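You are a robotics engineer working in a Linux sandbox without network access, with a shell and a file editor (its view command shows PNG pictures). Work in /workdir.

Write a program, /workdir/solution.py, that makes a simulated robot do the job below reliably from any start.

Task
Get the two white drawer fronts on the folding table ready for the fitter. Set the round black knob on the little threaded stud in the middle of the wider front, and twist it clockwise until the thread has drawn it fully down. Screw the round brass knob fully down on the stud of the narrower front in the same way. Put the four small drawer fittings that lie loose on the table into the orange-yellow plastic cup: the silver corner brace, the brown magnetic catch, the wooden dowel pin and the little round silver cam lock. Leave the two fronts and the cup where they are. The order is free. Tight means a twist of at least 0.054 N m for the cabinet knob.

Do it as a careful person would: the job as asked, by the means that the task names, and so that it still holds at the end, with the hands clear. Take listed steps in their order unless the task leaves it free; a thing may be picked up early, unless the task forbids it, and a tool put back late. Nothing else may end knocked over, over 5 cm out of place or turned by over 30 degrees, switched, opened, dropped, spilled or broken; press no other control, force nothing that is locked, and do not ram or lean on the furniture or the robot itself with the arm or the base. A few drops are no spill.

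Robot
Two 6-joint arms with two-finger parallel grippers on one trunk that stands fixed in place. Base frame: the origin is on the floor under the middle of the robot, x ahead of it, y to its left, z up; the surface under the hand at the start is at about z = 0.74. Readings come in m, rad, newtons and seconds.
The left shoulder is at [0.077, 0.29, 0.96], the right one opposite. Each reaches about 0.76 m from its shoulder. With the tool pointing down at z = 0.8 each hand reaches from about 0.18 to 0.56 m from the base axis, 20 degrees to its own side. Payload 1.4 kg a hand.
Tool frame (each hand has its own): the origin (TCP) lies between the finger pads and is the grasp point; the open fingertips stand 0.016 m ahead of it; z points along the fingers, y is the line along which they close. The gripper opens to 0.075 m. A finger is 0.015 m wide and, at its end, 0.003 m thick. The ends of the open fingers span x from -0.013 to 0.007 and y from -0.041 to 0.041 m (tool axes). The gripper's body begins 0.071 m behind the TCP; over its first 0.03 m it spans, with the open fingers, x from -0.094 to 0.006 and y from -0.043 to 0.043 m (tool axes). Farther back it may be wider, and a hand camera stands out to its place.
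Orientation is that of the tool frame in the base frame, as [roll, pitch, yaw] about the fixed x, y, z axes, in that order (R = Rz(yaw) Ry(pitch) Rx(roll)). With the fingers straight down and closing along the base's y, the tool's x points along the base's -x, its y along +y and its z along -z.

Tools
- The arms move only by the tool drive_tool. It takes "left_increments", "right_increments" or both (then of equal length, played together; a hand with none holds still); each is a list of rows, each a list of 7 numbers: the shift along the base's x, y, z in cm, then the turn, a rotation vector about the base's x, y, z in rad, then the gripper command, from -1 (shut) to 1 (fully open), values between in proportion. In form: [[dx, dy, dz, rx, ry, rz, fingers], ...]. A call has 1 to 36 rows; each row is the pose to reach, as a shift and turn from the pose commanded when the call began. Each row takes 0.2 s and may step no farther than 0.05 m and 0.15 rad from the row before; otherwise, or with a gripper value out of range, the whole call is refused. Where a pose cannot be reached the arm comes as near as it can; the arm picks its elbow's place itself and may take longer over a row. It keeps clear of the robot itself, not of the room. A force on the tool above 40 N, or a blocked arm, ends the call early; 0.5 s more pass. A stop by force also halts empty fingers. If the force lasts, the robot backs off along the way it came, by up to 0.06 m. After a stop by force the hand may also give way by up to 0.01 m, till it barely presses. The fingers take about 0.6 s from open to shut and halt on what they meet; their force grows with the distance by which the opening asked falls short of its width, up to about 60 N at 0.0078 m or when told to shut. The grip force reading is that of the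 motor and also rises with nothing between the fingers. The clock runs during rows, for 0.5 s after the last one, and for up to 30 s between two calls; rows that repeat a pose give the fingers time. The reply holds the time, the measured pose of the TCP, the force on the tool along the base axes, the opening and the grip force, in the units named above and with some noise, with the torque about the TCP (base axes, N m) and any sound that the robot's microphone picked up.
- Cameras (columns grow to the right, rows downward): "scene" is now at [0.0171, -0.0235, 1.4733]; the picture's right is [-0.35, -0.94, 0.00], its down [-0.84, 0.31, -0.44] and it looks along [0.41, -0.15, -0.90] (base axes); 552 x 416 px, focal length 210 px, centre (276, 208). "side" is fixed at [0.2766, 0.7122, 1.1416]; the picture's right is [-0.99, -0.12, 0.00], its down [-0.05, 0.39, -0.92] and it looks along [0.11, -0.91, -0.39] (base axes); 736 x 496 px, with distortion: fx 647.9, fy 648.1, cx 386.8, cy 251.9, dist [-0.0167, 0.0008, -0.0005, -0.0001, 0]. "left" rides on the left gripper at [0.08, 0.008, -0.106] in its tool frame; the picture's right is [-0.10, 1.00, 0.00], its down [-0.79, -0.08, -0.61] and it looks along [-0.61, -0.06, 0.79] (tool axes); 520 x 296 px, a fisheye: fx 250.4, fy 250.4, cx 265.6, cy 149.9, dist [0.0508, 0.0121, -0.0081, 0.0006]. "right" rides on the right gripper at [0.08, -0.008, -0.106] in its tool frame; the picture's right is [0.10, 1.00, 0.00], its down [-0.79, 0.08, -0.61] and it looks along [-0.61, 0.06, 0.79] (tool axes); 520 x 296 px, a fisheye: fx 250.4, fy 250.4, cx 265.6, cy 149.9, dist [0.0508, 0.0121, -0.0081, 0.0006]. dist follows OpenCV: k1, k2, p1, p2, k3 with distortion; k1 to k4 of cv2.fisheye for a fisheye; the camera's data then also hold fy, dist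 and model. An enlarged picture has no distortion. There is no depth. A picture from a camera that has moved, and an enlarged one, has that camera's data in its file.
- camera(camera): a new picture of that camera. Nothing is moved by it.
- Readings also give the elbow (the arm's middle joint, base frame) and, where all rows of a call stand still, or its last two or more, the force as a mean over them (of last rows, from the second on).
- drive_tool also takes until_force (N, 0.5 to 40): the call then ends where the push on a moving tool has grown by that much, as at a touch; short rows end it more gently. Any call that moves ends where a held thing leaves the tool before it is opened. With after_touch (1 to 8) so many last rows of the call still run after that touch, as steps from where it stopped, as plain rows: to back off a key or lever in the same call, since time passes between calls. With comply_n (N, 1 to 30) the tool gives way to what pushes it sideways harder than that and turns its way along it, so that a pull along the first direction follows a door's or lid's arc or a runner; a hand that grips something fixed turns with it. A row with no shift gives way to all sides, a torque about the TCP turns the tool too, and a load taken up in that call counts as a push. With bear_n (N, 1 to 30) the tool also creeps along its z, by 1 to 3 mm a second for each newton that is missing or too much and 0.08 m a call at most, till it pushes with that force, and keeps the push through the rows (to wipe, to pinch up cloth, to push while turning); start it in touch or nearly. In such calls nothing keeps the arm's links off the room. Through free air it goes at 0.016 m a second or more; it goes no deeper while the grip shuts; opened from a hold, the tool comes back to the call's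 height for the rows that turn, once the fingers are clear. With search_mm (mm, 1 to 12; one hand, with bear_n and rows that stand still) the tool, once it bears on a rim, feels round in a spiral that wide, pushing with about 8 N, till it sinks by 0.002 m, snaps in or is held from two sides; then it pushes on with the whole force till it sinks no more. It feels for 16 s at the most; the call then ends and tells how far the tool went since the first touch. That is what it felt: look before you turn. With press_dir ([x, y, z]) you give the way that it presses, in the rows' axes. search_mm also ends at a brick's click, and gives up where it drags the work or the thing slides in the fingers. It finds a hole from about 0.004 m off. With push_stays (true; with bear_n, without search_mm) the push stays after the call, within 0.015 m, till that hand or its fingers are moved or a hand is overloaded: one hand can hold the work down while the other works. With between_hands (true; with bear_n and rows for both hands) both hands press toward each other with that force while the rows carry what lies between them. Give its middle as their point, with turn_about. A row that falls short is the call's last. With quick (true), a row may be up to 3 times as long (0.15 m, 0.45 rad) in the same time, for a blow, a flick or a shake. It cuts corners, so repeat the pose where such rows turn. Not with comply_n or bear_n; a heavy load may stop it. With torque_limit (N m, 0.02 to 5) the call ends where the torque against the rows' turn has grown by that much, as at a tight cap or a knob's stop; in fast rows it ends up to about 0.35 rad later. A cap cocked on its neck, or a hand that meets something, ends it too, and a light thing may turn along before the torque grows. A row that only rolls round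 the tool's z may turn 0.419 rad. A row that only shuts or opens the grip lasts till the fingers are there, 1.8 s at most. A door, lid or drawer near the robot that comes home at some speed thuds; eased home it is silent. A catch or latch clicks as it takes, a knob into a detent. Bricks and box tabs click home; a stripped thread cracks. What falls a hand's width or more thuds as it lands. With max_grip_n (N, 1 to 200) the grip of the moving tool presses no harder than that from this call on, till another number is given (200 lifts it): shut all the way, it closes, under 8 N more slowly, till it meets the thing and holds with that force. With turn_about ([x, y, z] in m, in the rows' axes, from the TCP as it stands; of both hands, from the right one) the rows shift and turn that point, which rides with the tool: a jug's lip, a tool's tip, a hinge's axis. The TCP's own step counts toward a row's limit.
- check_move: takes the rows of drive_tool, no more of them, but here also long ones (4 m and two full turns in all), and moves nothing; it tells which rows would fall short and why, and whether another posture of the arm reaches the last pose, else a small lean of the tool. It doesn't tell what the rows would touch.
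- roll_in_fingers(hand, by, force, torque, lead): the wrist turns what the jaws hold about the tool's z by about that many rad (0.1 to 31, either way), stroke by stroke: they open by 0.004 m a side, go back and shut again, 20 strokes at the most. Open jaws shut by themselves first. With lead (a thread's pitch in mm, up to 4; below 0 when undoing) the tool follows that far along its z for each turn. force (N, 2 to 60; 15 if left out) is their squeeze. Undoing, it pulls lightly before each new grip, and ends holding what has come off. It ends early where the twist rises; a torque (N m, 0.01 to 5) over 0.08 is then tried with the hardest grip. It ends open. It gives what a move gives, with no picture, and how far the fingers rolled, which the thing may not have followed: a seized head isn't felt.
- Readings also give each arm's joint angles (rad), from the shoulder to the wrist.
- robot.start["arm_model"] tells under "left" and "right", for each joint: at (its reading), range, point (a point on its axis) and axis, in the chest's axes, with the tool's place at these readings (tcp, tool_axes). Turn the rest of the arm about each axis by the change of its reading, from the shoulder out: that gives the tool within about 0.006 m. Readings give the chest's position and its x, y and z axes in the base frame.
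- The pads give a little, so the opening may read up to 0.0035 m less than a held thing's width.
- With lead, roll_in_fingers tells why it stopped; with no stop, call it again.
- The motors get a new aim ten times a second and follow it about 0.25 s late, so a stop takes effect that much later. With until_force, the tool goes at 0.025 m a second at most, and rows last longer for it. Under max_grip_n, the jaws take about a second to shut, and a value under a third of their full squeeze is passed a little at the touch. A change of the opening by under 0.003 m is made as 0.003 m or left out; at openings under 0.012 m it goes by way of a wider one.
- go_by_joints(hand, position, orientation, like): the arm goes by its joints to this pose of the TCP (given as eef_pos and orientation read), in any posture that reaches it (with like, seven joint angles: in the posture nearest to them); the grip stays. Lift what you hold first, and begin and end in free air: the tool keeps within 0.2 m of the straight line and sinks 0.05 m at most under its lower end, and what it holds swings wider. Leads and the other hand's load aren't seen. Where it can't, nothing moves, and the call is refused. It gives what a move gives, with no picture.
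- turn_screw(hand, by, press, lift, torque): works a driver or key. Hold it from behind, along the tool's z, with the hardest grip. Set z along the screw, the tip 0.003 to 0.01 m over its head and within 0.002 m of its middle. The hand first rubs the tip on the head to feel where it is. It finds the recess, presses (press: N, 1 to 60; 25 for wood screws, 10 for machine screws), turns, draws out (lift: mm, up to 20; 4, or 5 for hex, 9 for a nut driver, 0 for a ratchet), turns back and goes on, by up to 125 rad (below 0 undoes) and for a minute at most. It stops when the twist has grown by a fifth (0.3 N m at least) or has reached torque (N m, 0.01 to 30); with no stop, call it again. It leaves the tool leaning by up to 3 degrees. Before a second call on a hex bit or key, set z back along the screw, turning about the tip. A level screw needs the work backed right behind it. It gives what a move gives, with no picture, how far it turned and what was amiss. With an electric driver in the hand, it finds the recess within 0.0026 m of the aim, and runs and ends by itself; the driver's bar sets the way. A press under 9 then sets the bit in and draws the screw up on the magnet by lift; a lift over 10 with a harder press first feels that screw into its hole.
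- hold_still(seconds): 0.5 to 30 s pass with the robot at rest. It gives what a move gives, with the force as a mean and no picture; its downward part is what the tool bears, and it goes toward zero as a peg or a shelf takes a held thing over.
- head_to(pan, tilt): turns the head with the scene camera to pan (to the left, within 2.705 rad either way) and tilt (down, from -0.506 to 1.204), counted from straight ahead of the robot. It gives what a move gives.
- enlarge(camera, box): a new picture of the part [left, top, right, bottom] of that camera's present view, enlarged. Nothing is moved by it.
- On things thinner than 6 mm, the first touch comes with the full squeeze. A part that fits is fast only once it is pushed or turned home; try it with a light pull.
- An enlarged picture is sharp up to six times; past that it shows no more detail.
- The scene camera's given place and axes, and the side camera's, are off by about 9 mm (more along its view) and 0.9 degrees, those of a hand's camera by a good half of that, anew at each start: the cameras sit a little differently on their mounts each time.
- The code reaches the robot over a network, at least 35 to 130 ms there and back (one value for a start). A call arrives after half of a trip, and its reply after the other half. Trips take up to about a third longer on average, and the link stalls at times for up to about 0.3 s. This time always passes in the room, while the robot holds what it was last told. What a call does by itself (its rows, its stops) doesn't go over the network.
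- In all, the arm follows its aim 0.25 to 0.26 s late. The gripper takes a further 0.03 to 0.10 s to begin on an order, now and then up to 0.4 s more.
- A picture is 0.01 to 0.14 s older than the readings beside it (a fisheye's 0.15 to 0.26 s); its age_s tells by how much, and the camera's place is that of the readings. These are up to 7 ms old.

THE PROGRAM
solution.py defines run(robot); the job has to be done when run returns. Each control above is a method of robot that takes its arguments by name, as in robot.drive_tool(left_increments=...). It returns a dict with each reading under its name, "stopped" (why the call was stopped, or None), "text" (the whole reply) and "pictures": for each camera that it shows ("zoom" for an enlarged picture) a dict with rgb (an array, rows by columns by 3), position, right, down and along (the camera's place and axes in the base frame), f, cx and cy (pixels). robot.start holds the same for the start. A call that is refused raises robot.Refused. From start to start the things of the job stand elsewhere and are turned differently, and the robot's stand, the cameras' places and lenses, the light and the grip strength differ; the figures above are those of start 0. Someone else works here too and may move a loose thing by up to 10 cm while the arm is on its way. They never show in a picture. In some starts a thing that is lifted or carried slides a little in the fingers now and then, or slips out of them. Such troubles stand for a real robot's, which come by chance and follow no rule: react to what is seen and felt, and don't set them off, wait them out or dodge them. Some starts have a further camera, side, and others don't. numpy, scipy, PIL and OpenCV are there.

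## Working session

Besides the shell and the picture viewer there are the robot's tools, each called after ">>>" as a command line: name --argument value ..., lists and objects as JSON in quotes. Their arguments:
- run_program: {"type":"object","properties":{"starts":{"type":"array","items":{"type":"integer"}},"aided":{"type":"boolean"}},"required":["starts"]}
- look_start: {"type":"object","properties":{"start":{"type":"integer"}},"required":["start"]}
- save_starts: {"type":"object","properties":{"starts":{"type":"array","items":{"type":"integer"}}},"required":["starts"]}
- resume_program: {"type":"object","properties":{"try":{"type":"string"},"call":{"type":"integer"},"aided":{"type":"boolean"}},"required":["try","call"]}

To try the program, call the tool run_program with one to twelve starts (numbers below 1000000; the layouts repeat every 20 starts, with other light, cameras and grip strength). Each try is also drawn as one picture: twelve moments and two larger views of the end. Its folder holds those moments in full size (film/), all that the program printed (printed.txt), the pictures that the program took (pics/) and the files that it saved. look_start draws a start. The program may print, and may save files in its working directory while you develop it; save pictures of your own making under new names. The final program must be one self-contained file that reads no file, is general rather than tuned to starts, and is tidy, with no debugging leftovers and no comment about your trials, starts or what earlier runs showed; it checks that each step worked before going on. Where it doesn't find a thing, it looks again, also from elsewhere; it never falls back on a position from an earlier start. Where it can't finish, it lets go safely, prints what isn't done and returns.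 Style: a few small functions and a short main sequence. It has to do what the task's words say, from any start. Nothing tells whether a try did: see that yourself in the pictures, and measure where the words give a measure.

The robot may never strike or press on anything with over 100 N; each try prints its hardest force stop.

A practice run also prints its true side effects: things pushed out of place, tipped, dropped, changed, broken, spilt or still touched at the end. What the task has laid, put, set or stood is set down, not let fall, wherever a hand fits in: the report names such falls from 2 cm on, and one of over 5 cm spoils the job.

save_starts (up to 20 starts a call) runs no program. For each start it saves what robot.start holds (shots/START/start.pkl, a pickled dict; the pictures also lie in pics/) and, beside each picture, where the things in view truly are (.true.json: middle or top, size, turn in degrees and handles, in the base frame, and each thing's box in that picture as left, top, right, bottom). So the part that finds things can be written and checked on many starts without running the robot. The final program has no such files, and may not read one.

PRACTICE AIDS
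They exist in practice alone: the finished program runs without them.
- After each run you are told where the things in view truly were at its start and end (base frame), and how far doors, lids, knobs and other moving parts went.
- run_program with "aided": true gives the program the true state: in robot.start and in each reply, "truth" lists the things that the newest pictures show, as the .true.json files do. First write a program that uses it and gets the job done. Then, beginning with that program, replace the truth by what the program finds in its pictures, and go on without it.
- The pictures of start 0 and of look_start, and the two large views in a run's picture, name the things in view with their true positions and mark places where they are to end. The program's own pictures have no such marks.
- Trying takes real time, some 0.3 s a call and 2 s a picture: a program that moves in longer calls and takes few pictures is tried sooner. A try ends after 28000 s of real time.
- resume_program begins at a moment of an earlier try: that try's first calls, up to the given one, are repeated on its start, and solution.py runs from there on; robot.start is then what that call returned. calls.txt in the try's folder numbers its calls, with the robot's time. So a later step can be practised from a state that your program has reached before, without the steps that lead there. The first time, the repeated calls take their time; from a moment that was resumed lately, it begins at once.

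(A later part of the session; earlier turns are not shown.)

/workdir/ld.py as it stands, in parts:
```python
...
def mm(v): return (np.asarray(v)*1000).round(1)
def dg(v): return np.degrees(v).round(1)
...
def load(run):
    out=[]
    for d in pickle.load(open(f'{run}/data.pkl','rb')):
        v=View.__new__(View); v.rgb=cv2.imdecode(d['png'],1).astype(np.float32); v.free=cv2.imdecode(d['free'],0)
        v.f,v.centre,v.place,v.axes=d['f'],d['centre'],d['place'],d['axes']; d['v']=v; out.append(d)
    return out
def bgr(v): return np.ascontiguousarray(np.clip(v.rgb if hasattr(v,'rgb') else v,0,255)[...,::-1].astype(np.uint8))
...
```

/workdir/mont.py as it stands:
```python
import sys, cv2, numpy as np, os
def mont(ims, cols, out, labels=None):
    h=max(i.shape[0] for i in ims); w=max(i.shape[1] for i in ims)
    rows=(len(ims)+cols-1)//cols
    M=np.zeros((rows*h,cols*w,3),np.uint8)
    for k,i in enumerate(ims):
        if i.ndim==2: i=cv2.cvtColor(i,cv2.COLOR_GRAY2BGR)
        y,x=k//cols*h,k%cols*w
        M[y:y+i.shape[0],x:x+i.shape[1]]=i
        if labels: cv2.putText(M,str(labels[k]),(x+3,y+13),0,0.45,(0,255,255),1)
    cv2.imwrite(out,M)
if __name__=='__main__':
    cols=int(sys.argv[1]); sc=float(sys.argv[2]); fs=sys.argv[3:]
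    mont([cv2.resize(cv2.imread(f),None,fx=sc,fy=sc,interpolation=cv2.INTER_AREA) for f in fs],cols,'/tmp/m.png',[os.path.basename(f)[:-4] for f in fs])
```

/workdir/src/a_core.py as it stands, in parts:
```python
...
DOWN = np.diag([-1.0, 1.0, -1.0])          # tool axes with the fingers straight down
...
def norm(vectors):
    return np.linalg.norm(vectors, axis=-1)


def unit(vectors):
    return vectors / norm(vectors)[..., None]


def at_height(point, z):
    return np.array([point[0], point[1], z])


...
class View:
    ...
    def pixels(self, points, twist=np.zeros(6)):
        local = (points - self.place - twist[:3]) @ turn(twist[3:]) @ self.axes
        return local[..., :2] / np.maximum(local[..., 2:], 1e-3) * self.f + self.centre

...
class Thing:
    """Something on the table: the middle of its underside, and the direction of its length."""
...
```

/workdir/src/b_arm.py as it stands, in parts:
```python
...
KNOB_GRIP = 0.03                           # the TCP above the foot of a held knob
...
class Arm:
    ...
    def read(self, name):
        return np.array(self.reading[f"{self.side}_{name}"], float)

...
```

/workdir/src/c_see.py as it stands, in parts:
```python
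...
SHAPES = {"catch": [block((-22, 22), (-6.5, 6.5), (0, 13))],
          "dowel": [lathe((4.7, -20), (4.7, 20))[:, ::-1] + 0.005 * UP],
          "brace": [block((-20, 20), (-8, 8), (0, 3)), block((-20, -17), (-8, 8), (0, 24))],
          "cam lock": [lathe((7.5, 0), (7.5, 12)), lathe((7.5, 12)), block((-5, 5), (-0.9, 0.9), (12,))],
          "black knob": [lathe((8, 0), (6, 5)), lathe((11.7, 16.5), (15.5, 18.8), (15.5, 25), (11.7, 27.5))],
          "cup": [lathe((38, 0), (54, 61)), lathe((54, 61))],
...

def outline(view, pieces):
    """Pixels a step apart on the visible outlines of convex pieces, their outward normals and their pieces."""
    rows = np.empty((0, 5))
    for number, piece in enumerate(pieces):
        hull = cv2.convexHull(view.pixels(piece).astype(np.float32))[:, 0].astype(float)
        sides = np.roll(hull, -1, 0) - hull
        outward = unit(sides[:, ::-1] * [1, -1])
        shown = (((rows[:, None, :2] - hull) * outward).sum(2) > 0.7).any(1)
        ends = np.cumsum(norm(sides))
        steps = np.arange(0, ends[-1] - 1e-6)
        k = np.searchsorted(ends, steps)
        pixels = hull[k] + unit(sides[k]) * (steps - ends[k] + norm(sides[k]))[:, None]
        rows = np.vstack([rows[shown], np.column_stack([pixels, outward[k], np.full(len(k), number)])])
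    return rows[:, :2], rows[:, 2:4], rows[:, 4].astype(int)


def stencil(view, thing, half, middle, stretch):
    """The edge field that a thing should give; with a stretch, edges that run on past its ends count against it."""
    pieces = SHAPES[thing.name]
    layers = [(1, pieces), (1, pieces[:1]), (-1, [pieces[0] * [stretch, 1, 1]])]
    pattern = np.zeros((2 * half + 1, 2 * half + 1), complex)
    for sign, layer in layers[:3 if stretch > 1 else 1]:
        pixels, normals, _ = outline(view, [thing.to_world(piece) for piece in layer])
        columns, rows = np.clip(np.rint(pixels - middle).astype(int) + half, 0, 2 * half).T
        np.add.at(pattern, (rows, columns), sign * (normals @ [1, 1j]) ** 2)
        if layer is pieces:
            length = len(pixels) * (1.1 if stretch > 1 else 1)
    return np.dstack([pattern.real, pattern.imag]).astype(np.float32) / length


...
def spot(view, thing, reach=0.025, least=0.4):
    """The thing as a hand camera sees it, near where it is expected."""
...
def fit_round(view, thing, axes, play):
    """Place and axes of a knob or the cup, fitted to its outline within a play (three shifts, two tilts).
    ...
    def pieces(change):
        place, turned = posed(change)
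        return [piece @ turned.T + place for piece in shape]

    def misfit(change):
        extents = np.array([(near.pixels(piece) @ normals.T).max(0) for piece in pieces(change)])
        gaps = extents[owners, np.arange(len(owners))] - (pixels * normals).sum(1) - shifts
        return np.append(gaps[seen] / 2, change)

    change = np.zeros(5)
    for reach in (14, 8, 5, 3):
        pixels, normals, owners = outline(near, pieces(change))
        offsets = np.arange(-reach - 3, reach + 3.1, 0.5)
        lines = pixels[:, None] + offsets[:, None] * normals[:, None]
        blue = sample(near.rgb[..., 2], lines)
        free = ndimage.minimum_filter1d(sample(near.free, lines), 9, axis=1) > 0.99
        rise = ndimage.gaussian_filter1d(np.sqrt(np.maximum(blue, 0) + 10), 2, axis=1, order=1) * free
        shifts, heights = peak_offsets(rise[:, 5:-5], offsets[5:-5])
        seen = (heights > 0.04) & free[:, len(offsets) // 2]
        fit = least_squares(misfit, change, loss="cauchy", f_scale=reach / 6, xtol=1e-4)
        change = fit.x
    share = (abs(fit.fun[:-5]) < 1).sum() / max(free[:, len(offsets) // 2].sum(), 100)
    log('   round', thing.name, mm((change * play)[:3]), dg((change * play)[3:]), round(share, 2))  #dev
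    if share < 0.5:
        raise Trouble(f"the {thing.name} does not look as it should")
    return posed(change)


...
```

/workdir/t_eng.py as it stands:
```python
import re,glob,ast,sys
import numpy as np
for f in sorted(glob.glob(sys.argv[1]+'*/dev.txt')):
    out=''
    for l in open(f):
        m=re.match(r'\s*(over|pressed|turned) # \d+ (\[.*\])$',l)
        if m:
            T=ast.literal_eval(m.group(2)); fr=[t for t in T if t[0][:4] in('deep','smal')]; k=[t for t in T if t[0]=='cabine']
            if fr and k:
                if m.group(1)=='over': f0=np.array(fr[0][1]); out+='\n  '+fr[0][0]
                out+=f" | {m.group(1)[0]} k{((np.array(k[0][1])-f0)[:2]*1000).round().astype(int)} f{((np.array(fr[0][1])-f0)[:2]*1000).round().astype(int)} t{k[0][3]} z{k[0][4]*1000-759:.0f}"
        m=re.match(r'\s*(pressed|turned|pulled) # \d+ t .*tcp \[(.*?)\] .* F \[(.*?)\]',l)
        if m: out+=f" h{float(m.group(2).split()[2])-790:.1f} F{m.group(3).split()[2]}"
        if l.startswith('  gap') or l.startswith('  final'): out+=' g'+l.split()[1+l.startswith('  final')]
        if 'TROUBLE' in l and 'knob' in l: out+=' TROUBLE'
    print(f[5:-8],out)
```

```bash
cd /workdir && sed -n 185,214p runs/011_start41/dev.txt | cut -c1-250; echo; n=$(grep -n "TROUBLE brass" runs/011_start50/dev.txt | cut -d: -f1); sed -n "$((n-24)),$((n))p" runs/011_start50/dev.txt | cut -c1-250
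```

```text
== brass knob 316 1656 560.1
  grasp left [312.4 127.1 770. ] z [0. 0.] y [32.4 47.3  0. ] 60.0
   spot brass knob 0.87 [-0.8 -2.8] 0.0
   spot brass knob 0.86 [ 0.9 -0.8] 0.0
   round brass knob [ 0.2 -0.2 -1. ] [-0.3 -0.1] 0.7
   spot brass knob 0.82 [0.7 0.8] 0.0
   round brass knob [ 0.4  0.  -0.4] [-0.1  0.5] 0.69
  gripped # 337 t 599.4 tcp [313.7 123.9 768. ] z [-0.1 -0.3] j6 0.019 F [-0.6 -0.2  1.6] T [ 0.06 -0.05  0.  ] w 0.0311 22.3
  swings [ 1.8 -1.8]
   surprise 0.7
   learn [ 1.2  0.5 -0.7] [-0.3 -0.2 -0.1] rest [ 1.2  0.2 -0.7] [-0.2 -0.2 -0.1]
  stud [439.9 185.2 759. ] # 347 [('small ', [0.45, 0.19, 0.749], 90.0, 0, 0.74), ('cabine', [0.448, 0.188, 0.806], 121.0, 0, 0.792)]
   spot stud 0.53 [0.8 0.5] 0.0
   spot brass knob 0.52 [-0.7 -0.6] 0.0
   round brass knob [-2.6  2.   1.9] [-5.1 -4.2] 0.68
  in hand [ 1.5  0.6 28. ] [4.2 5.1] tcp [439.6 185.5 820.9]
   spot brass knob 0.53 [ 0.8 -1.5] 0.0
   round brass knob [-0.3  1.9 -1.8] [-0.6 -5.2] 0.87
  in hand [-0.4  0.8 31.7] [5.2 0.6] tcp [443.1 189.2 799.2]
  over [-1.4  1.7  8.8] # 354 [('small ', [0.449, 0.19, 0.749], 90.0, 0, 0.74), ('cabine', [0.45, 0.19, 0.783], 118.0, 4, 0.767)]
   spot brass knob 0.53 [-0.6 -0.5] 0.0
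   round brass knob [-1.3  0.7 -0.8] [-4.2 -4.9] 0.87
  in hand [-0.1 -0.4 30.7] [4.9 4.1] tcp [440.8 187.6 803.8]
  over [-0.1 -0.5 14.3] # 361 [('small ', [0.448, 0.191, 0.749], 90.0, 0, 0.74), ('cabine', [0.449, 0.189, 0.789], 118.0, 4, 0.773)]
  down 1.0 0.1 # 362 t 642.6 tcp [440.7 187.6 798.7] z [-1.3 -5.3] j6 1.672 F [-1.9  0.1  0.6] T [0.06 0.03 0.03] w 0.0309 20.5
  down 4.0 -1.9 # 363 t 644.2 tcp [441.9 188.5 796.7] z [-1.1 -5.3] j6 1.677 F [-1.2 -0.1  2.1] T [0.09 0.1  0.  ] w 0.0309 20.7
  pressed # 367 [('small ', [0.448, 0.191, 0.749], 90.0, 0, 0.74), ('cabine', [0.45, 0.19, 0.775], 118.0, 4, 0.759)]
  pressed # 367 t 647.7 tcp [443.1 188.8 789.7] z [-1. -5.] j6 1.681 F [-1.  -0.2  1.6] T [-0.01  0.04 -0.02] w 0.0309 20.5
  turned # 371 [('small ', [0.448, 0.191, 0.749], 90.0, 0, 0.74), ('cabine', [0.448, 0.194, 0.774], -82.0, 4, 0.758)]
  turned # 371 t 659.1 tcp [440.3 185.2 788.5] z [3.3 5.1] j6 -1.517 F [ 4.  -1.9 -1. ] T [ 0.05 -0.02  0.02] w 0.0309 21.0

   round black knob [ 2.  -0.1 -3.1] [-0.1  0. ] 0.89
  gap 0.6 foot [ 404.3 -211.4  759.9] front [ 404.5 -212.8  740.3] 87.8 # 302 [('deep d', [0.41, -0.21, 0.749], 88.0, 0, 0.74), ('cabine', [0.41, -0.21, 0.774], 78.0, 0, 0.759)]
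== brass knob 303 1563 523.5
  grasp left [265.4  29.5 770. ] z [0. 0.] y [45.6 34.6  0. ] 60.0
   spot brass knob 0.86 [-1.4 -2.9] 0.0
   spot brass knob 0.82 [-0.1 -0.8] 0.0
   round brass knob [ 0.6 -0.5 -1.2] [ 0.1 -1.1] 0.78
   spot brass knob 0.79 [0.6 1.1] 0.0
   round brass knob [ 0.3 -0.4 -0.5] [-0.3 -0.2] 0.76
  gripped # 322 t 557.3 tcp [266.1  26.8 767.7] z [-0.1 -0.1] j6 -0.002 F [-2.4  1.5  2.3] T [ 0.   -0.08  0.05] w 0.031 22.4
  swings [ 1.8 -1.8]
   surprise 4.9
   learn [-2.1 -3.   0.4] [ 0.5 -1.3  0.1] rest [-2.2 -1.8  0.3] [ 0.1 -1.2  0. ]
  stud [394.2  91.6 759. ] # 331 [('small ', [0.4, 0.09, 0.749], 90.0, 0, 0.74), ('cabine', [0.398, 0.09, 0.808], 124.0, 1, 0.793)]
   spot stud 0.44 [ 0.1 -2.1] 0.0
   spot brass knob 0.53 [-0.5 -1.2] 0.0
   round brass knob [ 0.3  0.4 -0.7] [-0.2 -0.3] 0.84
  in hand [ 0.9  0.4 30.7] [0.3 0.2] tcp [394.7  91.5 821. ]
   spot brass knob 0.52 [-0.5 -1.2] 0.0
   round brass knob [ 0.3  0.5 -0.7] [-0.3 -0.3] 0.84
  in hand [ 0.8  0.5 30.7] [0.3 0.3] tcp [396.1  90.  802.5]
  over [ 0.8 -0.1 12.8] # 338 [('small ', [0.4, 0.09, 0.749], 90.0, 0, 0.74), ('cabine', [0.399, 0.088, 0.789], 124.0, 0, 0.775)]
  down 1.0 -2.1 # 339 t 585.6 tcp [395.1  90.6 795.5] z [-0.2  0. ] j6 1.682 F [-0.1 -0.3 -0.2] T [ 0.08  0.16 -0.02] w 0.031 22.0
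  down 4.0 -2.3 # 340 t 586.9 tcp [395.5  91.  795.3] z [-0.3 -0.1] j6 1.682 F [ 1.8 -1.6  1.9] T [0.19 0.23 0.04] w 0.031 22.2
TROUBLE brass knob the hand has touched nothing 340
```

```bash
cd /workdir && n=$(grep -n "== black" runs/011_start59/dev.txt | head -1| cut -d: -f1); sed -n "$n,$((n+12))p" runs/011_start59/dev.txt | cut -c1-200; cat > t_a.py <<'E'
from ld import *
D=load('runs/011_start59'); ims=[];L=[]
for i,d in enumerate(D):
    if d['tag']=='black knob':
        im=bgr(d['v']); im[d['v'].free==0]//=2; im[...,2][d['v'].free==0]+=60
        ims.append(cv2.resize(im,(300,300))); L.append(f"{d['meta']['n']} {d['meta']['side']} {mm(d['meta']['pose'][0])}")
mont(ims[:8],4,'/tmp/m.png',L); print(len(ims))
E
python3 t_a.py
```

```text
== black knob 191 963 323.3
  grasp right [ 219.  -198.8  770. ] z [0. 0.] y [-30.7  48.4   0. ] 60.0
   spot black knob 0.82 [-0.7  0.8] 0.0
   spot black knob 0.79 [-1.3 -0.3] 0.0
   round black knob [ 1.5  1.1 -2.3] [ 0.7 -0.2] 0.83
   spot black knob 0.02 [-7.4 -1.6] 0.0
TROUBLE black knob the black knob is not where it was 205
fronts [(0.88, 344.3, -246.9, 740.0, 90.0), (0.92, 337.1, 46.8, 740.0, 90.0)]
  found cup [(0.74, 510.0, -108.0, 740.0, 0.0), (0.74, 509.0, -108.0, 740.0, 0.0), (0.35, 224.0, 16.0, 740.0, 0.0)]
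  found black knob [(0.66, 218.0, -199.0, 740.0, 0.0), (0.29, 426.0, -547.0, 740.0, 0.0), (0.27, 130.0, -393.0, 740.0, 0.0)]
  found brass knob [(0.82, 218.0, -19.0, 740.0, 0.0), (0.18, 533.0, -156.0, 740.0, 0.0), (0.18, 533.0, -156.0, 740.0, 0.0)]
  found catch [(0.55, 694.0, -507.0, 740.0, 2.8), (0.2, 730.0, 247.0, 740.0, 88.0), (0.16, 470.0, 223.0, 740.0, 101.6)]
  found brace [(0.27, 119.0, -437.0, 740.0, 324.0), (0.15, 704.0, -515.0, 740.0, 28.4), (0.05, 368.0, -110.0, 740.0, 193.2)]
8
```

View /tmp/m.png

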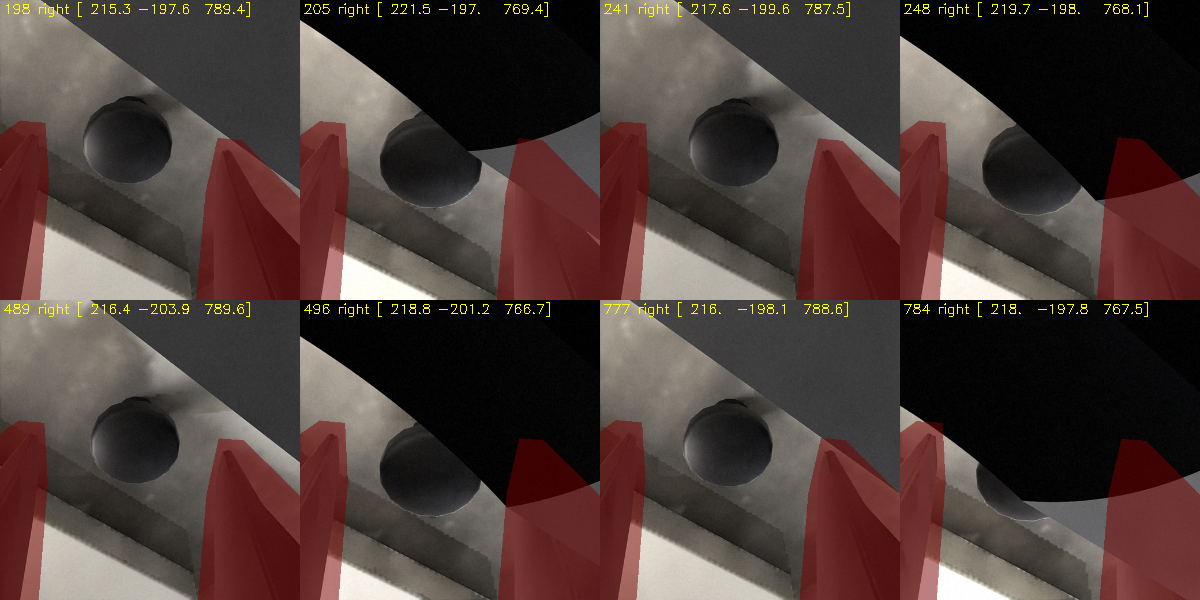

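```bash
cd /workdir && cat > t_a.py <<'E'
from ld import *
ims=[];L=[]
for run in sorted(glob.glob('runs/01[01]_*')):
    for d in load(run):
        if d['tag']=='stud':
            v=d['v']; tcp,axes=d['pose']
            tr=[t for t in d['truth'] if 'knob' in t['name'] and norm(np.array(t['centre'][:2])-tcp[:2])<0.03]
            name='brass knob' if any('small' in t['name'] and norm(np.array(t['centre'][:2])-tcp[:2])<0.03 for t in d['truth']) else 'black knob'
            try:
                knob = spot(v, Thing(name, tcp + axes @ [0, 0, KNOB_GRIP]), 0.007, 0.3)
                foot,ka=fit_round(v, knob, axes @ DOWN, (0.004, 0.002, 0.004, 0.015, 0.1))
            except Trouble as t: print(run,t); continue
            print(run[5:],name[:5],'foot',mm((foot-tcp)@axes),'tilt in hand',dg((axes.T@ka)[:2,2]),'abs',dg(ka[:2,2]),'true',tr[0]['tilt'] if tr else None)
            if name=='brass knob' and '011' in run:
                im=cv2.resize(bgr(v),None,fx=2,fy=2,interpolation=cv2.INTER_CUBIC)
                px,_,_=outline(v,[p@ka.T+foot for p in SHAPES[name]])
                for p in px[::4]: cv2.circle(im,tuple(int(x) for x in (p+.5)*2),1,(0,0,255),-1)
                c=(v.pixels(foot+ka@[0,0,.008])*2).astype(int)
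                ims.append(cv2.resize(im[max(c[1]-300,0):c[1]+260,c[0]-240:c[0]+240],(300,350),interpolation=cv2.INTER_AREA)); L.append(run[-2:])
mont(ims[:12],4,'/tmp/m.png',L); print(len(ims))
E
python3 t_a.py
```

```text
010_start21 black foot [-2.7 -0.3 27.7] tilt in hand [0.9 0.4] abs [ 0.4 -1.1] true 1
010_start22 black foot [-2.2 -0.2 28.2] tilt in hand [ 0.6 -0.6] abs [ 0.5 -0.3] true 1
010_start22 brass foot [-3.  -0.7 29.2] tilt in hand [0.4 0.2] abs [-0.2 -0.5] true 1
010_start23 brass foot [ 1.5 -0.8 30.4] tilt in hand [-0.   2.7] abs [-2.5  0.5] true 3
010_start25 black foot [-0.9  0.4 28.1] tilt in hand [0.2 0.1] abs [ 0.2 -0.3] true 0
010_start25 brass foot [-0.1  0.9 31.6] tilt in hand [0.2 0.2] abs [-0.5 -0.2] true 1
010_start26 black foot [ 0.3  1.  29.1] tilt in hand [-3.9 -0.7] abs [-1.5  3.7] true 4
010_start26 brass foot [ 0.7 -0.5 29.8] tilt in hand [0.4 0.4] abs [-0.8 -0.3] true 1
010_start27 black foot [ 0.8  0.4 29.6] tilt in hand [-0.2 -0.8] abs [ 0.9 -0. ] true 0
010_start27 brass foot [-0.9 -1.4 28.5] tilt in hand [0.6 0.2] abs [-0.6 -0.2] true 1
010_start28 black foot [-1.5 -0.7 28.4] tilt in hand [0.2 0.2] abs [-0.2 -0.1] true 0
010_start28 brass foot [-3.8 -0.5 30.3] tilt in hand [0.3 0.4] abs [-0.6 -0.1] true 1
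010_start32 brass foot [-2.7  1.9 25.9] tilt in hand [0.7 0.1] abs [-0.1 -0.3] true 0
010_start33 black foot [-1.2  0.6 28. ] tilt in hand [ 0.  -0.7] abs [0.3 0.3] true 0
010_start33 brass foot [ 0.2  1.  30.2] tilt in hand [0.4 0.3] abs [-0.4 -0. ] true 1
010_start34 black foot [-3.4  0.2 26.7] tilt in hand [0.3 0.1] abs [0.  0.1] true 0
010_start34 brass foot [-4.1  0.2 29.1] tilt in hand [0.5 0.5] abs [-0.7 -0.2] true 1
010_start36 black foot [-3.2  2.1 28.1] tilt in hand [ 0.8 -0.7] abs [ 0.8 -0.3] true 1
010_start36 brass foot [-1.6  2.2 29.9] tilt in hand [ 0.9 -0.7] abs [1.  0.1] true 1
010_start39 black foot [-3.3  0.7 28.3] tilt in hand [ 0.6 -0.1] abs [ 0.2 -0.5] true 0
011_start41 black foot [ 0.5  0.9 29.1] tilt in hand [-0.  -0.2] abs [0.7 0.1] true 1
011_start41 brass foot [ 1.5  0.6 28. ] tilt in hand [4.2 5.1] abs [-5.5 -3.9] true 0
011_start43 black foot [-0.8 -0.1 29.1] tilt in hand [-0.2 -0.3] abs [0.4 0.3] true 1
011_start43 brass foot [-0.3  0.4 28.2] tilt in hand [0.2 0. ] abs [-0.2 -0.1] true 1
011_start44 black foot [ 0.   0.4 26.9] tilt in hand [-0.2 -0.3] abs [0.1 0.1] true 0
011_start44 brass foot [-3.4  1.5 24.6] tilt in hand [ 1.  -0.3] abs [ 0.2 -0.9] true 1
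011_start46 black foot [-4.   0.3 27.6] tilt in hand [0.5 0.2] abs [ 0.2 -0.5] true 1
011_start46 brass foot [-2.3  2.1 27.1] tilt in hand [ 0.9 -0.4] abs [ 0.5 -0.7] true 1
011_start47 black foot [-1.5 -0.  28.6] tilt in hand [0.1 0.2] abs [-0.1 -0.5] true 1
011_start47 brass foot [ 0.3  0.6 29. ] tilt in hand [ 0.6 -0.2] abs [ 0.2 -0.4] true 1
011_start50 black foot [-1.6  0.3 28.5] tilt in hand [-0.   1.9] abs [-1.7 -0.8] true 2
011_start50 brass foot [ 0.9  0.4 30.7] tilt in hand [0.3 0.2] abs [-0.2 -0.1] true 1
011_start50 brass foot [ 0.1  0.7 28.6] tilt in hand [ 1.1 -0.2] abs [-0.2 -0.9] true 1
011_start51 black foot [-1.8  0.9 27.6] tilt in hand [ 0.  -0.4] abs [0.6 0.1] true 1
011_start51 brass foot [-2.7  1.9 27.9] tilt in hand [ 0.2 -0.6] abs [ 0.1 -0.6] true 1
011_start52 black foot [-1.   0.9 26.3] tilt in hand [0.8 0.1] abs [ 0.1 -0.8] true 1
011_start52 brass foot [ 1.   0.6 30.8] tilt in hand [ 0.4 -0.2] abs [ 0.3 -0.4] true 0
011_start53 black foot [-1.1 -0.7 27.8] tilt in hand [-0.2  0.1] abs [-0.4 -0.4] true 1
011_start53 brass foot [-3.8 -1.3 29.7] tilt in hand [0.5 0.1] abs [-0.3 -0.6] true 1
011_start54 black foot [-1.5 -0.  28.3] tilt in hand [0.1 0.4] abs [-0.5 -0.3] true 1
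011_start54 brass foot [ 0.6 -0.7 30.5] tilt in hand [-0.4  0.6] abs [-0.4  0.4] true 1
011_start56 black foot [ 0.4 -0.2 29.5] tilt in hand [-0.2  0.1] abs [-0.4 -0.1] true 1
011_start56 brass foot [ 0.9  0.1 28.4] tilt in hand [0.1 0.1] abs [ 0.  -0.1] true 0
011_start59 brass foot [ 0.3 -0.3 28. ] tilt in hand [0.2 0.3] abs [ 0.1 -0.2] true 1
13
```

View /tmp/m.png

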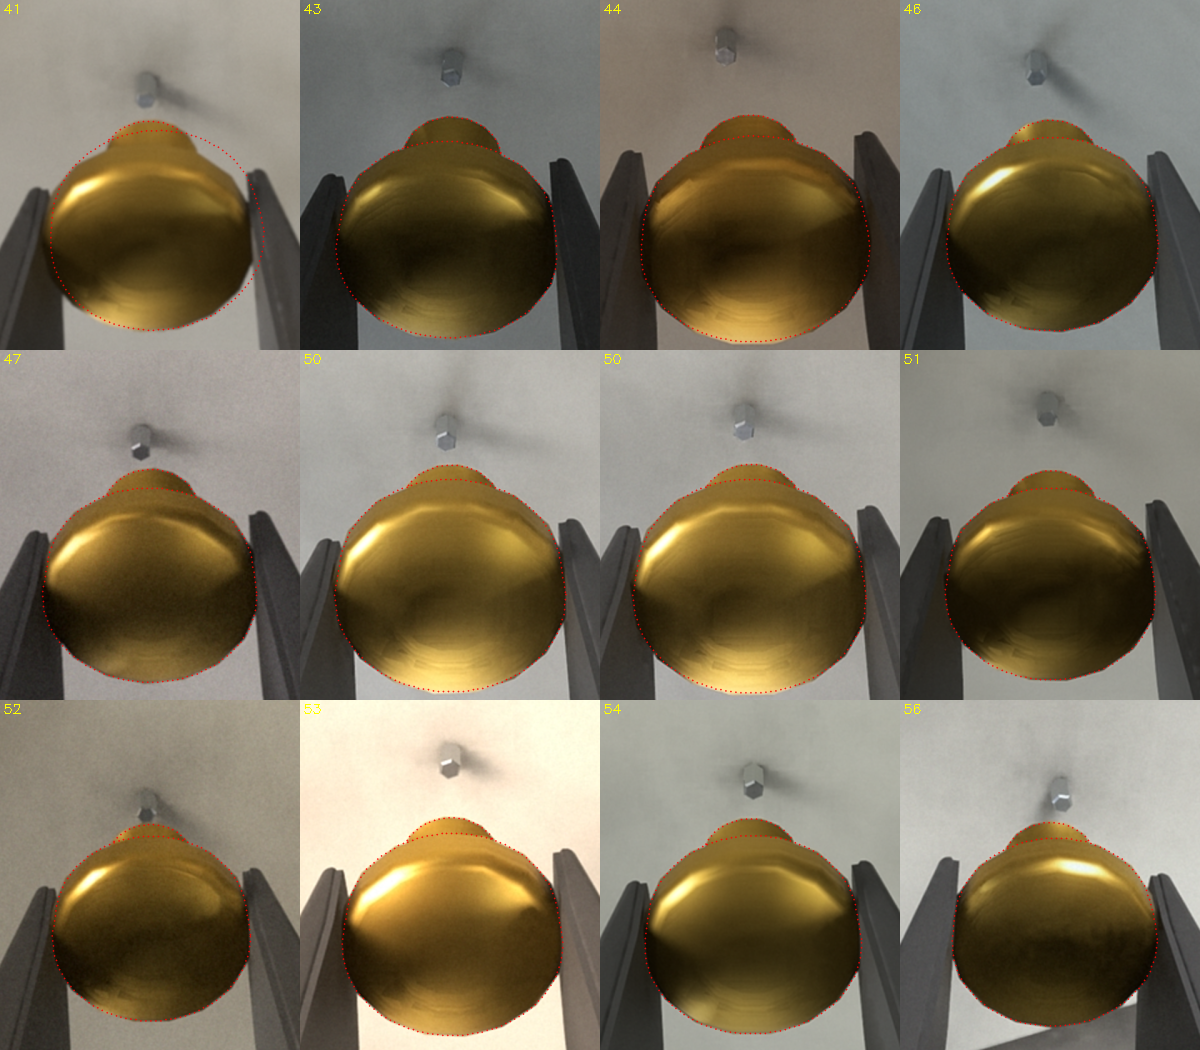

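```bash
cd /workdir && cat > t_a.py <<'E'
from ld import *
src=open('src/c_see.py').read()
src=src.replace("        change = fit.x\n    share","        change = fit.x\n        DBG.append((near,pixels,normals,shifts,seen,change*play,fit.cost,fit.nfev))\n    share")
exec(src); DBG=[]
d=[d for d in load('runs/011_start41') if d['tag']=='stud'][1]
v=d['v']; tcp,axes=d['pose']; name='brass knob'
knob = spot(v, Thing(name, tcp + axes @ [0, 0, KNOB_GRIP]), 0.007, 0.3)
foot,ka=fit_round(v, knob, axes @ DOWN, (0.004, 0.002, 0.004, 0.015, 0.1))
ims=[]
for near,pixels,normals,shifts,seen,ch,cost,n in DBG:
    print(mm(ch[:3]),dg(ch[3:]),cost,n,seen.sum())
    im=bgr(near); im[...,2][near.free==0]=160; im=cv2.resize(im,None,fx=2,fy=2,interpolation=cv2.INTER_CUBIC)
    for p in pixels[::3]: cv2.circle(im,tuple(int(x) for x in (p+.5)*2),1,(255,0,0),-1)
    for p in (pixels+shifts[:,None]*normals)[seen]: cv2.circle(im,tuple(int(x) for x in (p+.5)*2),1,(0,255,0),-1)
    ims.append(im)
mont(ims[:3],3,'/tmp/m.png'); print(d['meta']['mount'])
E
python3 t_a.py
```

```text
[-1.4  1.3  0.7] [-2.5 -2.9] 243.28985357645945 14 299
[-2.2  1.7  1.5] [-3.7 -3.7] 141.10230826852973 19 285
[-3.1  2.1  2.2] [-4.9 -4.9] 63.50434027095724 28 269
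[-2.6  2.   1.9] [-5.1 -4.2] 31.15016421400138 21 255
[0.006 0.006 0.001]
```

View /tmp/m.png

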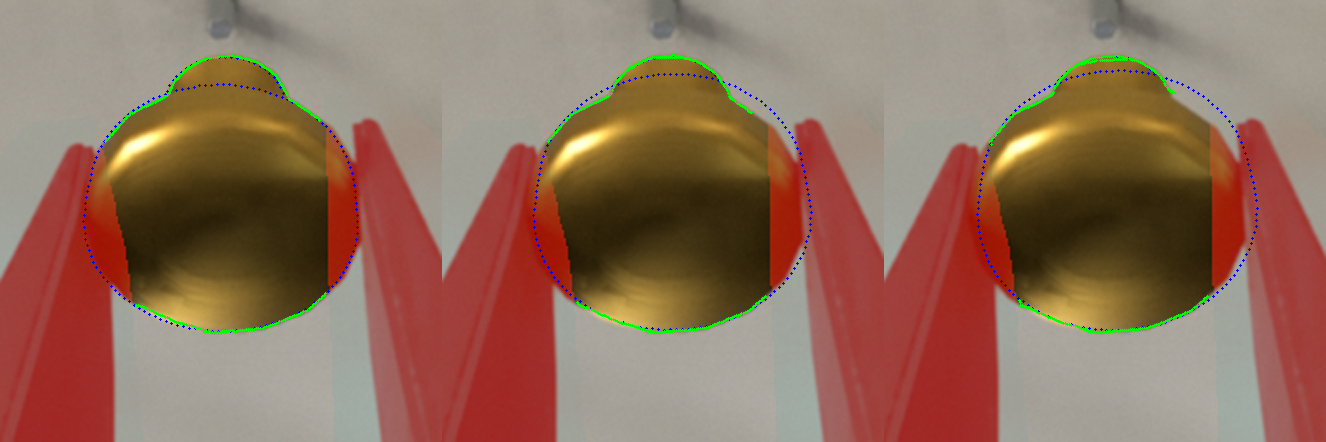

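```bash
cd /workdir && python3 - <<'E'
def sub(f,a,b,n=1):
    s=open(f).read(); assert s.count(a)>=1,(f,a); assert n==0 or s.count(a)==n,(f,a,s.count(a)); open(f,'w').write(s.replace(a,b))
def between(f,a,b,new):
    s=open(f).read(); i=s.index(a); j=s.index(b,i) if b else len(s); open(f,'w').write(s[:i]+new+s[j:])
A,B,C,D,J=['src/%s.py'%n for n in ('a_core','b_arm','c_see','d_plan','e_job')]
between(C,'def outline','def stencil','''def outline(view, pieces, silhouette=False):
    """Pixels a step apart on the visible outlines of convex pieces, their outward normals and their pieces."""
    hulls = [cv2.convexHull(view.pixels(piece).astype(np.float32))[:, 0].astype(float) for piece in pieces]
    sides = [np.roll(hull, -1, 0) - hull for hull in hulls]
    outward = [unit(side[:, ::-1] * [1, -1]) for side in sides]
    rows = []
    for number, side in enumerate(sides):
        ends = np.cumsum(norm(side))
        steps = np.arange(0, ends[-1] - 1e-6)
        k = np.searchsorted(ends, steps)
        pixels = hulls[number][k] + unit(side[k]) * (steps - ends[k] + norm(side[k]))[:, None]
        shown = np.ones(len(k), bool)
        for other in set(range(0 if silhouette else number, len(pieces))) - {number}:
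            shown &= (((pixels[:, None] - hulls[other]) * outward[other]).sum(2) > 0.7).any(1)
        rows.append(np.column_stack([pixels, outward[number][k], np.full(len(k), number)])[shown])
    rows = np.vstack(rows)
    return rows[:, :2], rows[:, 2:4], rows[:, 4].astype(int)


''')
sub(C,'outline(near, pieces(change))','outline(near, pieces(change), silhouette=True)')
E
cat > t_a.py <<'E'
from ld import *
ims=[];L=[];S=[]
def log(*a): S.append(a)
for run in sorted(glob.glob('runs/01[01]_*')):
    D=load(run); est=[np.array([float(x) for x in l.split('[')[1].split(']')[0].split()])/1000 for l in open(run+'/dev.txt') if l.startswith('  stud')]
    for d,stud0 in zip([d for d in D if d['tag']=='stud'],est):
        v=d['v']; tcp,axes=d['pose']; S.clear()
        near=[t for t in d['truth'] if norm(np.array(t['centre'][:2])-tcp[:2])<0.035]
        tr=[t for t in near if 'knob' in t['name']][0]; fr=[t for t in near if 'front' in t['name']][0]
        name='brass knob' if 'small' in fr['name'] else 'black knob'
        knob = spot(v, Thing(name, tcp + axes @ [0, 0, KNOB_GRIP]), 0.007, 0.3)
        foot,ka=fit_round(v, knob, axes @ DOWN, (0.004, 0.002, 0.004, 0.015, 0.1))
        st=spot(v,Thing('stud',stud0),0.004,0.3).place
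        true=np.array(fr['centre'][:2])-tr['centre'][:2]; c=foot+ka@[0,0,.0145]
        print(run[5:],name[:5],'tilt',dg(ka[:2,2]),tr['tilt'],'share',S[1][-1],'stud',S[2][2],'err',mm((st-c)[:2]-true),'unrefined',mm((stud0-c)[:2]-true),'dz',mm(foot[2]-tr['foot_top_z'][0]))
        if norm((st-c)[:2]-true)>0.0013 or S[2][2]<0.5:
            im=cv2.resize(bgr(v),None,fx=4,fy=4,interpolation=cv2.INTER_CUBIC)
            px,_,_=outline(v,[p+st for p in SHAPES['stud']])
            for p in px[::3]: cv2.circle(im,tuple(int(x) for x in (p+.5)*4),1,(0,0,255),-1)
            u=(v.pixels(st+[0,0,.004])*4).astype(int); ims.append(im[u[1]-100:u[1]+100,u[0]-100:u[0]+100]); L.append(run[-2:]+name[:5])
mont(ims[:24],6,'/tmp/m.png',L); print(len(ims))
E
python3 t_a.py
```

```text
Traceback (most recent call last):
  File "/workdir/t_a.py", line 15, in <module>
    print(run[5:],name[:5],'tilt',dg(ka[:2,2]),tr['tilt'],'share',S[1][-1],'stud',S[2][2],'err',mm((st-c)[:2]-true),'unrefined',mm((stud0-c)[:2]-true),'dz',mm(foot[2]-tr['foot_top_z'][0]))
                                                                  ~^^^
IndexError: list index out of range
```

```bash
cd /workdir && sed -i 's/^def log(\*a): S.append(a)/import ld; ld.log=lambda *a: S.append(a)/' t_a.py && cp t_a.py t_stud.py && python3 t_stud.py
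```

```text
010_start21 black tilt [ 0.3 -1. ] 1 share 1.0 stud 0.5 err [ 0.2 -0.3] unrefined [ 0.3 -0.4] dz 0.3
010_start22 black tilt [ 0.4 -0.3] 1 share 1.0 stud 0.54 err [ 0.9 -0.2] unrefined [ 0.9 -0.2] dz 0.1
010_start22 brass tilt [-0.1 -0.4] 1 share 1.0 stud 0.6 err [-0.  -0.1] unrefined [-0.1  1.2] dz 0.2
010_start23 brass tilt [-2.4  0.8] 3 share 1.0 stud 0.45 err [-0.3 -0.6] unrefined [-0.4  0.1] dz 0.7
010_start25 black tilt [ 0.1 -0.2] 0 share 1.0 stud 0.58 err [ 0.1 -0.8] unrefined [ 0.2 -1.2] dz 0.8
010_start25 brass tilt [-0.3 -0. ] 1 share 1.0 stud 0.66 err [-0.6 -0.5] unrefined [-0.7  0.7] dz -0.6
010_start26 black tilt [-1.5  3.9] 4 share 1.0 stud 0.66 err [0.3 0. ] unrefined [0.6 0.2] dz 1.6
010_start26 brass tilt [-0.7 -0.1] 1 share 1.0 stud 0.72 err [-0.6 -0.4] unrefined [-0.3  0.5] dz -0.3
010_start27 black tilt [0.9 0.1] 0 share 1.0 stud 0.61 err [-0.7 -0.5] unrefined [-1.5  0.2] dz -0.2
010_start27 brass tilt [-0.5  0. ] 1 share 1.0 stud 0.57 err [-0.9 -1.3] unrefined [-0.6 -0.2] dz -0.4
010_start28 black tilt [-0.4  0.2] 0 share 1.0 stud 0.52 err [ 0.2 -0.4] unrefined [-0.1 -0.7] dz -0.2
010_start28 brass tilt [-0.5  0. ] 1 share 1.0 stud 0.65 err [-0.3 -1.1] unrefined [-0.4  0.2] dz -0.6
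010_start32 brass tilt [ 0.2 -0. ] 0 share 1.0 stud 0.56 err [-0.7 -0.7] unrefined [-1.2 -1.3] dz 0.4
010_start33 black tilt [0.2 0.4] 0 share 1.0 stud 0.58 err [ 0.1 -0.3] unrefined [0.3 0. ] dz -0.2
010_start33 brass tilt [-0.2  0.2] 1 share 0.96 stud 0.61 err [-0.1 -1.1] unrefined [-0.2  0.5] dz 0.4
010_start34 black tilt [-0.   0.3] 0 share 1.0 stud 0.69 err [-0.1 -0. ] unrefined [-0.3 -0.8] dz 0.3
010_start34 brass tilt [-0.5 -0. ] 1 share 1.0 stud 0.55 err [-0.7 -1.1] unrefined [-0.6 -0. ] dz -0.1
010_start36 black tilt [ 0.8 -0.1] 1 share 1.0 stud 0.54 err [ 0.6 -1. ] unrefined [ 0.5 -0.8] dz -0.1
010_start36 brass tilt [0.8 0.3] 1 share 1.0 stud 0.39 err [-0.2  1.4] unrefined [1.5 2.6] dz 2.7
010_start39 black tilt [ 0.2 -0.3] 0 share 1.0 stud 0.54 err [ 1.  -0.7] unrefined [ 0.5 -0.5] dz -0.1
011_start41 black tilt [0.6 0.2] 1 share 0.99 stud 0.61 err [ 1.  -0.2] unrefined [ 1.4 -0.7] dz 0.8
011_start41 brass tilt [0.2 0.5] 0 share 1.0 stud 0.53 err [ 0.  -1.5] unrefined [-0.8 -1.9] dz -1.3
011_start43 black tilt [0.3 0.4] 1 share 1.0 stud 0.46 err [ 0.6 -0.6] unrefined [ 0.1 -0.3] dz -0.7
011_start43 brass tilt [-0.1  0. ] 1 share 1.0 stud 0.56 err [-1.2 -1.4] unrefined [-1.5 -0. ] dz -0.4
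011_start44 black tilt [0.1 0.2] 0 share 1.0 stud 0.5 err [0. 0.] unrefined [-0.3  0.3] dz 0.2
011_start44 brass tilt [ 0.2 -0.8] 1 share 1.0 stud 0.57 err [-0.9 -0.5] unrefined [-0.9  0.6] dz -0.2
011_start46 black tilt [ 0.1 -0.3] 1 share 1.0 stud 0.6 err [ 1.  -0.5] unrefined [ 1.2 -0.4] dz 0.4
011_start46 brass tilt [ 0.5 -0.6] 1 share 1.0 stud 0.48 err [-0.2 -1.3] unrefined [-0.  -1.1] dz 0.4
011_start47 black tilt [-0.2 -0.3] 1 share 1.0 stud 0.61 err [ 0.3 -0.4] unrefined [ 0.  -0.1] dz -0.0
011_start47 brass tilt [ 0.3 -0.2] 1 share 1.0 stud 0.62 err [-1.  -0.9] unrefined [-0.8 -0.3] dz -0.2
011_start50 black tilt [-1.9 -0.6] 2 share 1.0 stud 0.49 err [ 0.7 -1.4] unrefined [ 0.4 -1.1] dz -0.1
011_start50 brass tilt [-0.   0.1] 1 share 1.0 stud 0.43 err [-1.6 -1.3] unrefined [-1.7  0.8] dz -2.7
011_start50 brass tilt [-0.1 -0.8] 1 share 0.97 stud 0.35 err [-0.2 -1.7] unrefined [-0.1 -0.3] dz -0.9
011_start51 black tilt [0.5 0.1] 1 share 1.0 stud 0.53 err [ 0.6 -0.4] unrefined [ 1.  -0.1] dz 0.5
011_start51 brass tilt [ 0.3 -0.4] 1 share 1.0 stud 0.54 err [-0.5 -1.4] unrefined [-0.7 -1.3] dz 0.2
011_start52 black tilt [-0.  -0.6] 1 share 1.0 stud 0.58 err [ 0.2 -0.7] unrefined [ 0.7 -0.7] dz 0.8
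011_start52 brass tilt [ 0.3 -0. ] 0 share 1.0 stud 0.37 err [-0.6 -1. ] unrefined [-0.9 -1.4] dz -0.1
011_start53 black tilt [-0.6 -0.2] 1 share 1.0 stud 0.54 err [ 0.3 -0.2] unrefined [0.3 0.3] dz 0.5
011_start53 brass tilt [-0.2 -0.4] 1 share 1.0 stud 0.6 err [-0.8 -1. ] unrefined [-1.1 -0. ] dz 0.1
011_start54 black tilt [-0.6 -0.2] 1 share 1.0 stud 0.54 err [ 0.2 -1.1] unrefined [-0.1 -1.6] dz -0.3
011_start54 brass tilt [-0.2  0.6] 1 share 1.0 stud 0.61 err [-0.3 -1. ] unrefined [0.3 0.2] dz -0.0
011_start56 black tilt [-0.5  0.2] 1 share 1.0 stud 0.52 err [ 0.1 -0.3] unrefined [-0.9  0.4] dz -0.7
011_start56 brass tilt [-0.3 -0.2] 0 share 1.0 stud 0.57 err [0.  0.5] unrefined [1.8 2.6] dz 2.0
011_start59 brass tilt [ 0.1 -0.1] 1 share 1.0 stud 0.34 err [-0.1  1.1] unrefined [0.8 1.8] dz 0.1
14
```

View /tmp/m.png

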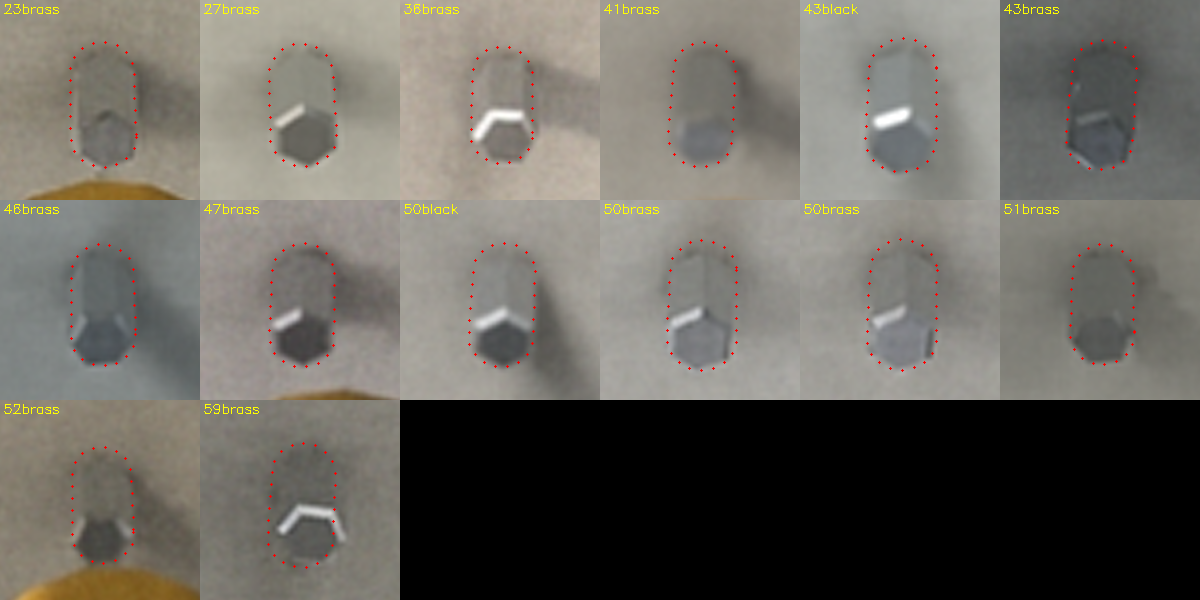

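```bash
cd /workdir && cat > t_a.py <<'E'
from ld import *
import ld
R=[]
for run in sorted(glob.glob('runs/01[01]_*')):
    D=load(run); est=[np.array([float(x) for x in l.split('[')[1].split(']')[0].split()])/1000 for l in open(run+'/dev.txt') if l.startswith('  stud')]
    for (i,d),stud0 in zip([(i,d) for i,d in enumerate(D) if d['tag']=='stud'],est):
        v=d['v']; tcp,axes=d['pose']
        near=[t for t in d['truth'] if norm(np.array(t['centre'][:2])-tcp[:2])<0.035]
        tr=[t for t in near if 'knob' in t['name']][0]; fr=[t for t in near if 'front' in t['name']][0]
        name='brass knob' if 'small' in fr['name'] else 'black knob'
        knob = spot(v, Thing(name, tcp + axes @ [0, 0, KNOB_GRIP]), 0.007, 0.3)
        foot,ka=fit_round(v, knob, axes @ DOWN, (0.004, 0.002, 0.004, 0.015, 0.1))
        st=spot(v,Thing('stud',stud0),0.004,0.3).place
        true=np.array(fr['centre'][:2])-tr['centre'][:2]; c=foot+ka@[0,0,.0145]
        f=unit(at_height(st-v.place,0))[:2]; g=np.array([-f[1],f[0]])
        e=(st-c)[:2]-true; e0=(stud0-c)[:2]-true
        R.append([name=='brass knob',e@f*1e3,e@g*1e3,e0@f*1e3,e0@g*1e3,(c[2]-tr['centre'][2])*1e3,*f])
R=np.array(R)
for k in (0,1):
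    r=R[R[:,0]==k]; print(k,'mean',r[:,1:].mean(0),'sd',r[:,1:].std(0))
    print('  along on dz',np.polyfit(r[:,5],r[:,1],1),'unref',np.polyfit(r[:,5],r[:,3],1))
E
python3 t_a.py; python3 t_eng.py runs/011 | cut -c1-200 | head -30
```

```text
0 mean [-0.623 -0.053 -0.516  0.033 -0.085 -0.496  0.852] sd [0.391 0.338 0.588 0.55  0.512 0.146 0.077]
  along on dz [ 0.317 -0.596] unref [-0.193 -0.533]
1 mean [-0.92   0.063 -0.377  0.193 -0.396  0.181  0.858] sd [0.675 0.502 0.743 1.211 0.981 0.442 0.186]
  along on dz [ 0.462 -0.737] unref [-0.042 -0.394]Traceback (most recent call last):
  File "/workdir/t_eng.py", line 11, in <module>
    out+=f" | {m.group(1)[0]} k{((np.array(k[0][1])-f0)[:2]*1000).round().astype(int)} f{((np.array(fr[0][1])-f0)[:2]*1000).round().astype(int)} t{k[0][3]} z{k[0][4]*1000-759:.0f}"
                                                    ^^
NameError: name 'f0' is not defined. Did you mean: 'f'?
```

```bash
cd /workdir && ls runs/011_start59/film; python3 - <<'E'
import pickle,numpy as np
st=pickle.load(open('runs/011_start59/start.pkl','rb')); m=st['arm_model']['right']
print(st['chest position'],np.array(m['point']))
from ld import *
for run in ('runs/011_start59','runs/011_start56','runs/010_start36','runs/010_start39'):
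    st=pickle.load(open(run+'/start.pkl','rb'))
    for d in load(run):
        if 'knob' in d['tag']:
            foot=np.array(st['chest position'])+st['arm_model'][d['meta']['side']]['point'][0]
            v=d['v']; r=norm((v.place-foot)[:2])
            if r<0.17: print(run[-2:],d['tag'],d['meta']['n'],'cam',mm(v.place),'r',mm(r),'dark share',round(float((v.rgb.max(2)<12).mean()),2))
E
```

```text
00_0s.png
01_52s.png
02_102s.png
03_144s.png
04_209s.png
05_292s.png
06_485s.png
07_672s.png
08_847s.png
09_1031s.png
10_1294s.png
11_1474s.png
[-0.0001, 0.0001, 0.9599] [[ 0.06   -0.3    -0.0409]
 [ 0.0796 -0.2958  0.    ]
 [ 0.0796 -0.2958  0.    ]
 [ 0.1135 -0.2886  0.2617]
 [ 0.36   -0.2362  0.2725]
 [ 0.3988 -0.2279  0.1986]
 [ 0.3603 -0.2362  0.1632]]
59 black knob 198 cam [ 149.1 -241.6  893. ] r 106.6 dark share 0.0
59 black knob 205 cam [ 154.6 -241.4  872.3] r 111.3 dark share 0.35
59 black knob 241 cam [ 151.8 -242.9  891.4] r 108.2 dark share 0.0
59 black knob 248 cam [ 153.7 -242.8  870.9] r 109.8 dark share 0.46
59 black knob 489 cam [ 151.1 -247.   893.6] r 105.5 dark share 0.0
59 black knob 496 cam [ 153.2 -244.5  870.4] r 108.5 dark share 0.46
59 black knob 777 cam [ 149.9 -241.1  892.2] r 107.5 dark share 0.0
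59 black knob 784 cam [ 152.3 -241.8  871.2] r 109.1 dark share 0.57
56 black knob 235 cam [ 154.7 -256.   902.1] r 104.3 dark share 0.01
56 black knob 242 cam [ 157.3 -254.4  881.3] r 107.3 dark share 0.03
36 black knob 190 cam [ 146.3 -249.7  906.1] r 99.7 dark share 0.0
36 black knob 197 cam [ 146.7 -252.1  884.4] r 98.9 dark share 0.0
39 black knob 160 cam [ 159.1 -237.8  896.4] r 117.0 dark share 0.0
39 black knob 167 cam [ 161.3 -234.5  875. ] r 120.7 dark share 0.02
```

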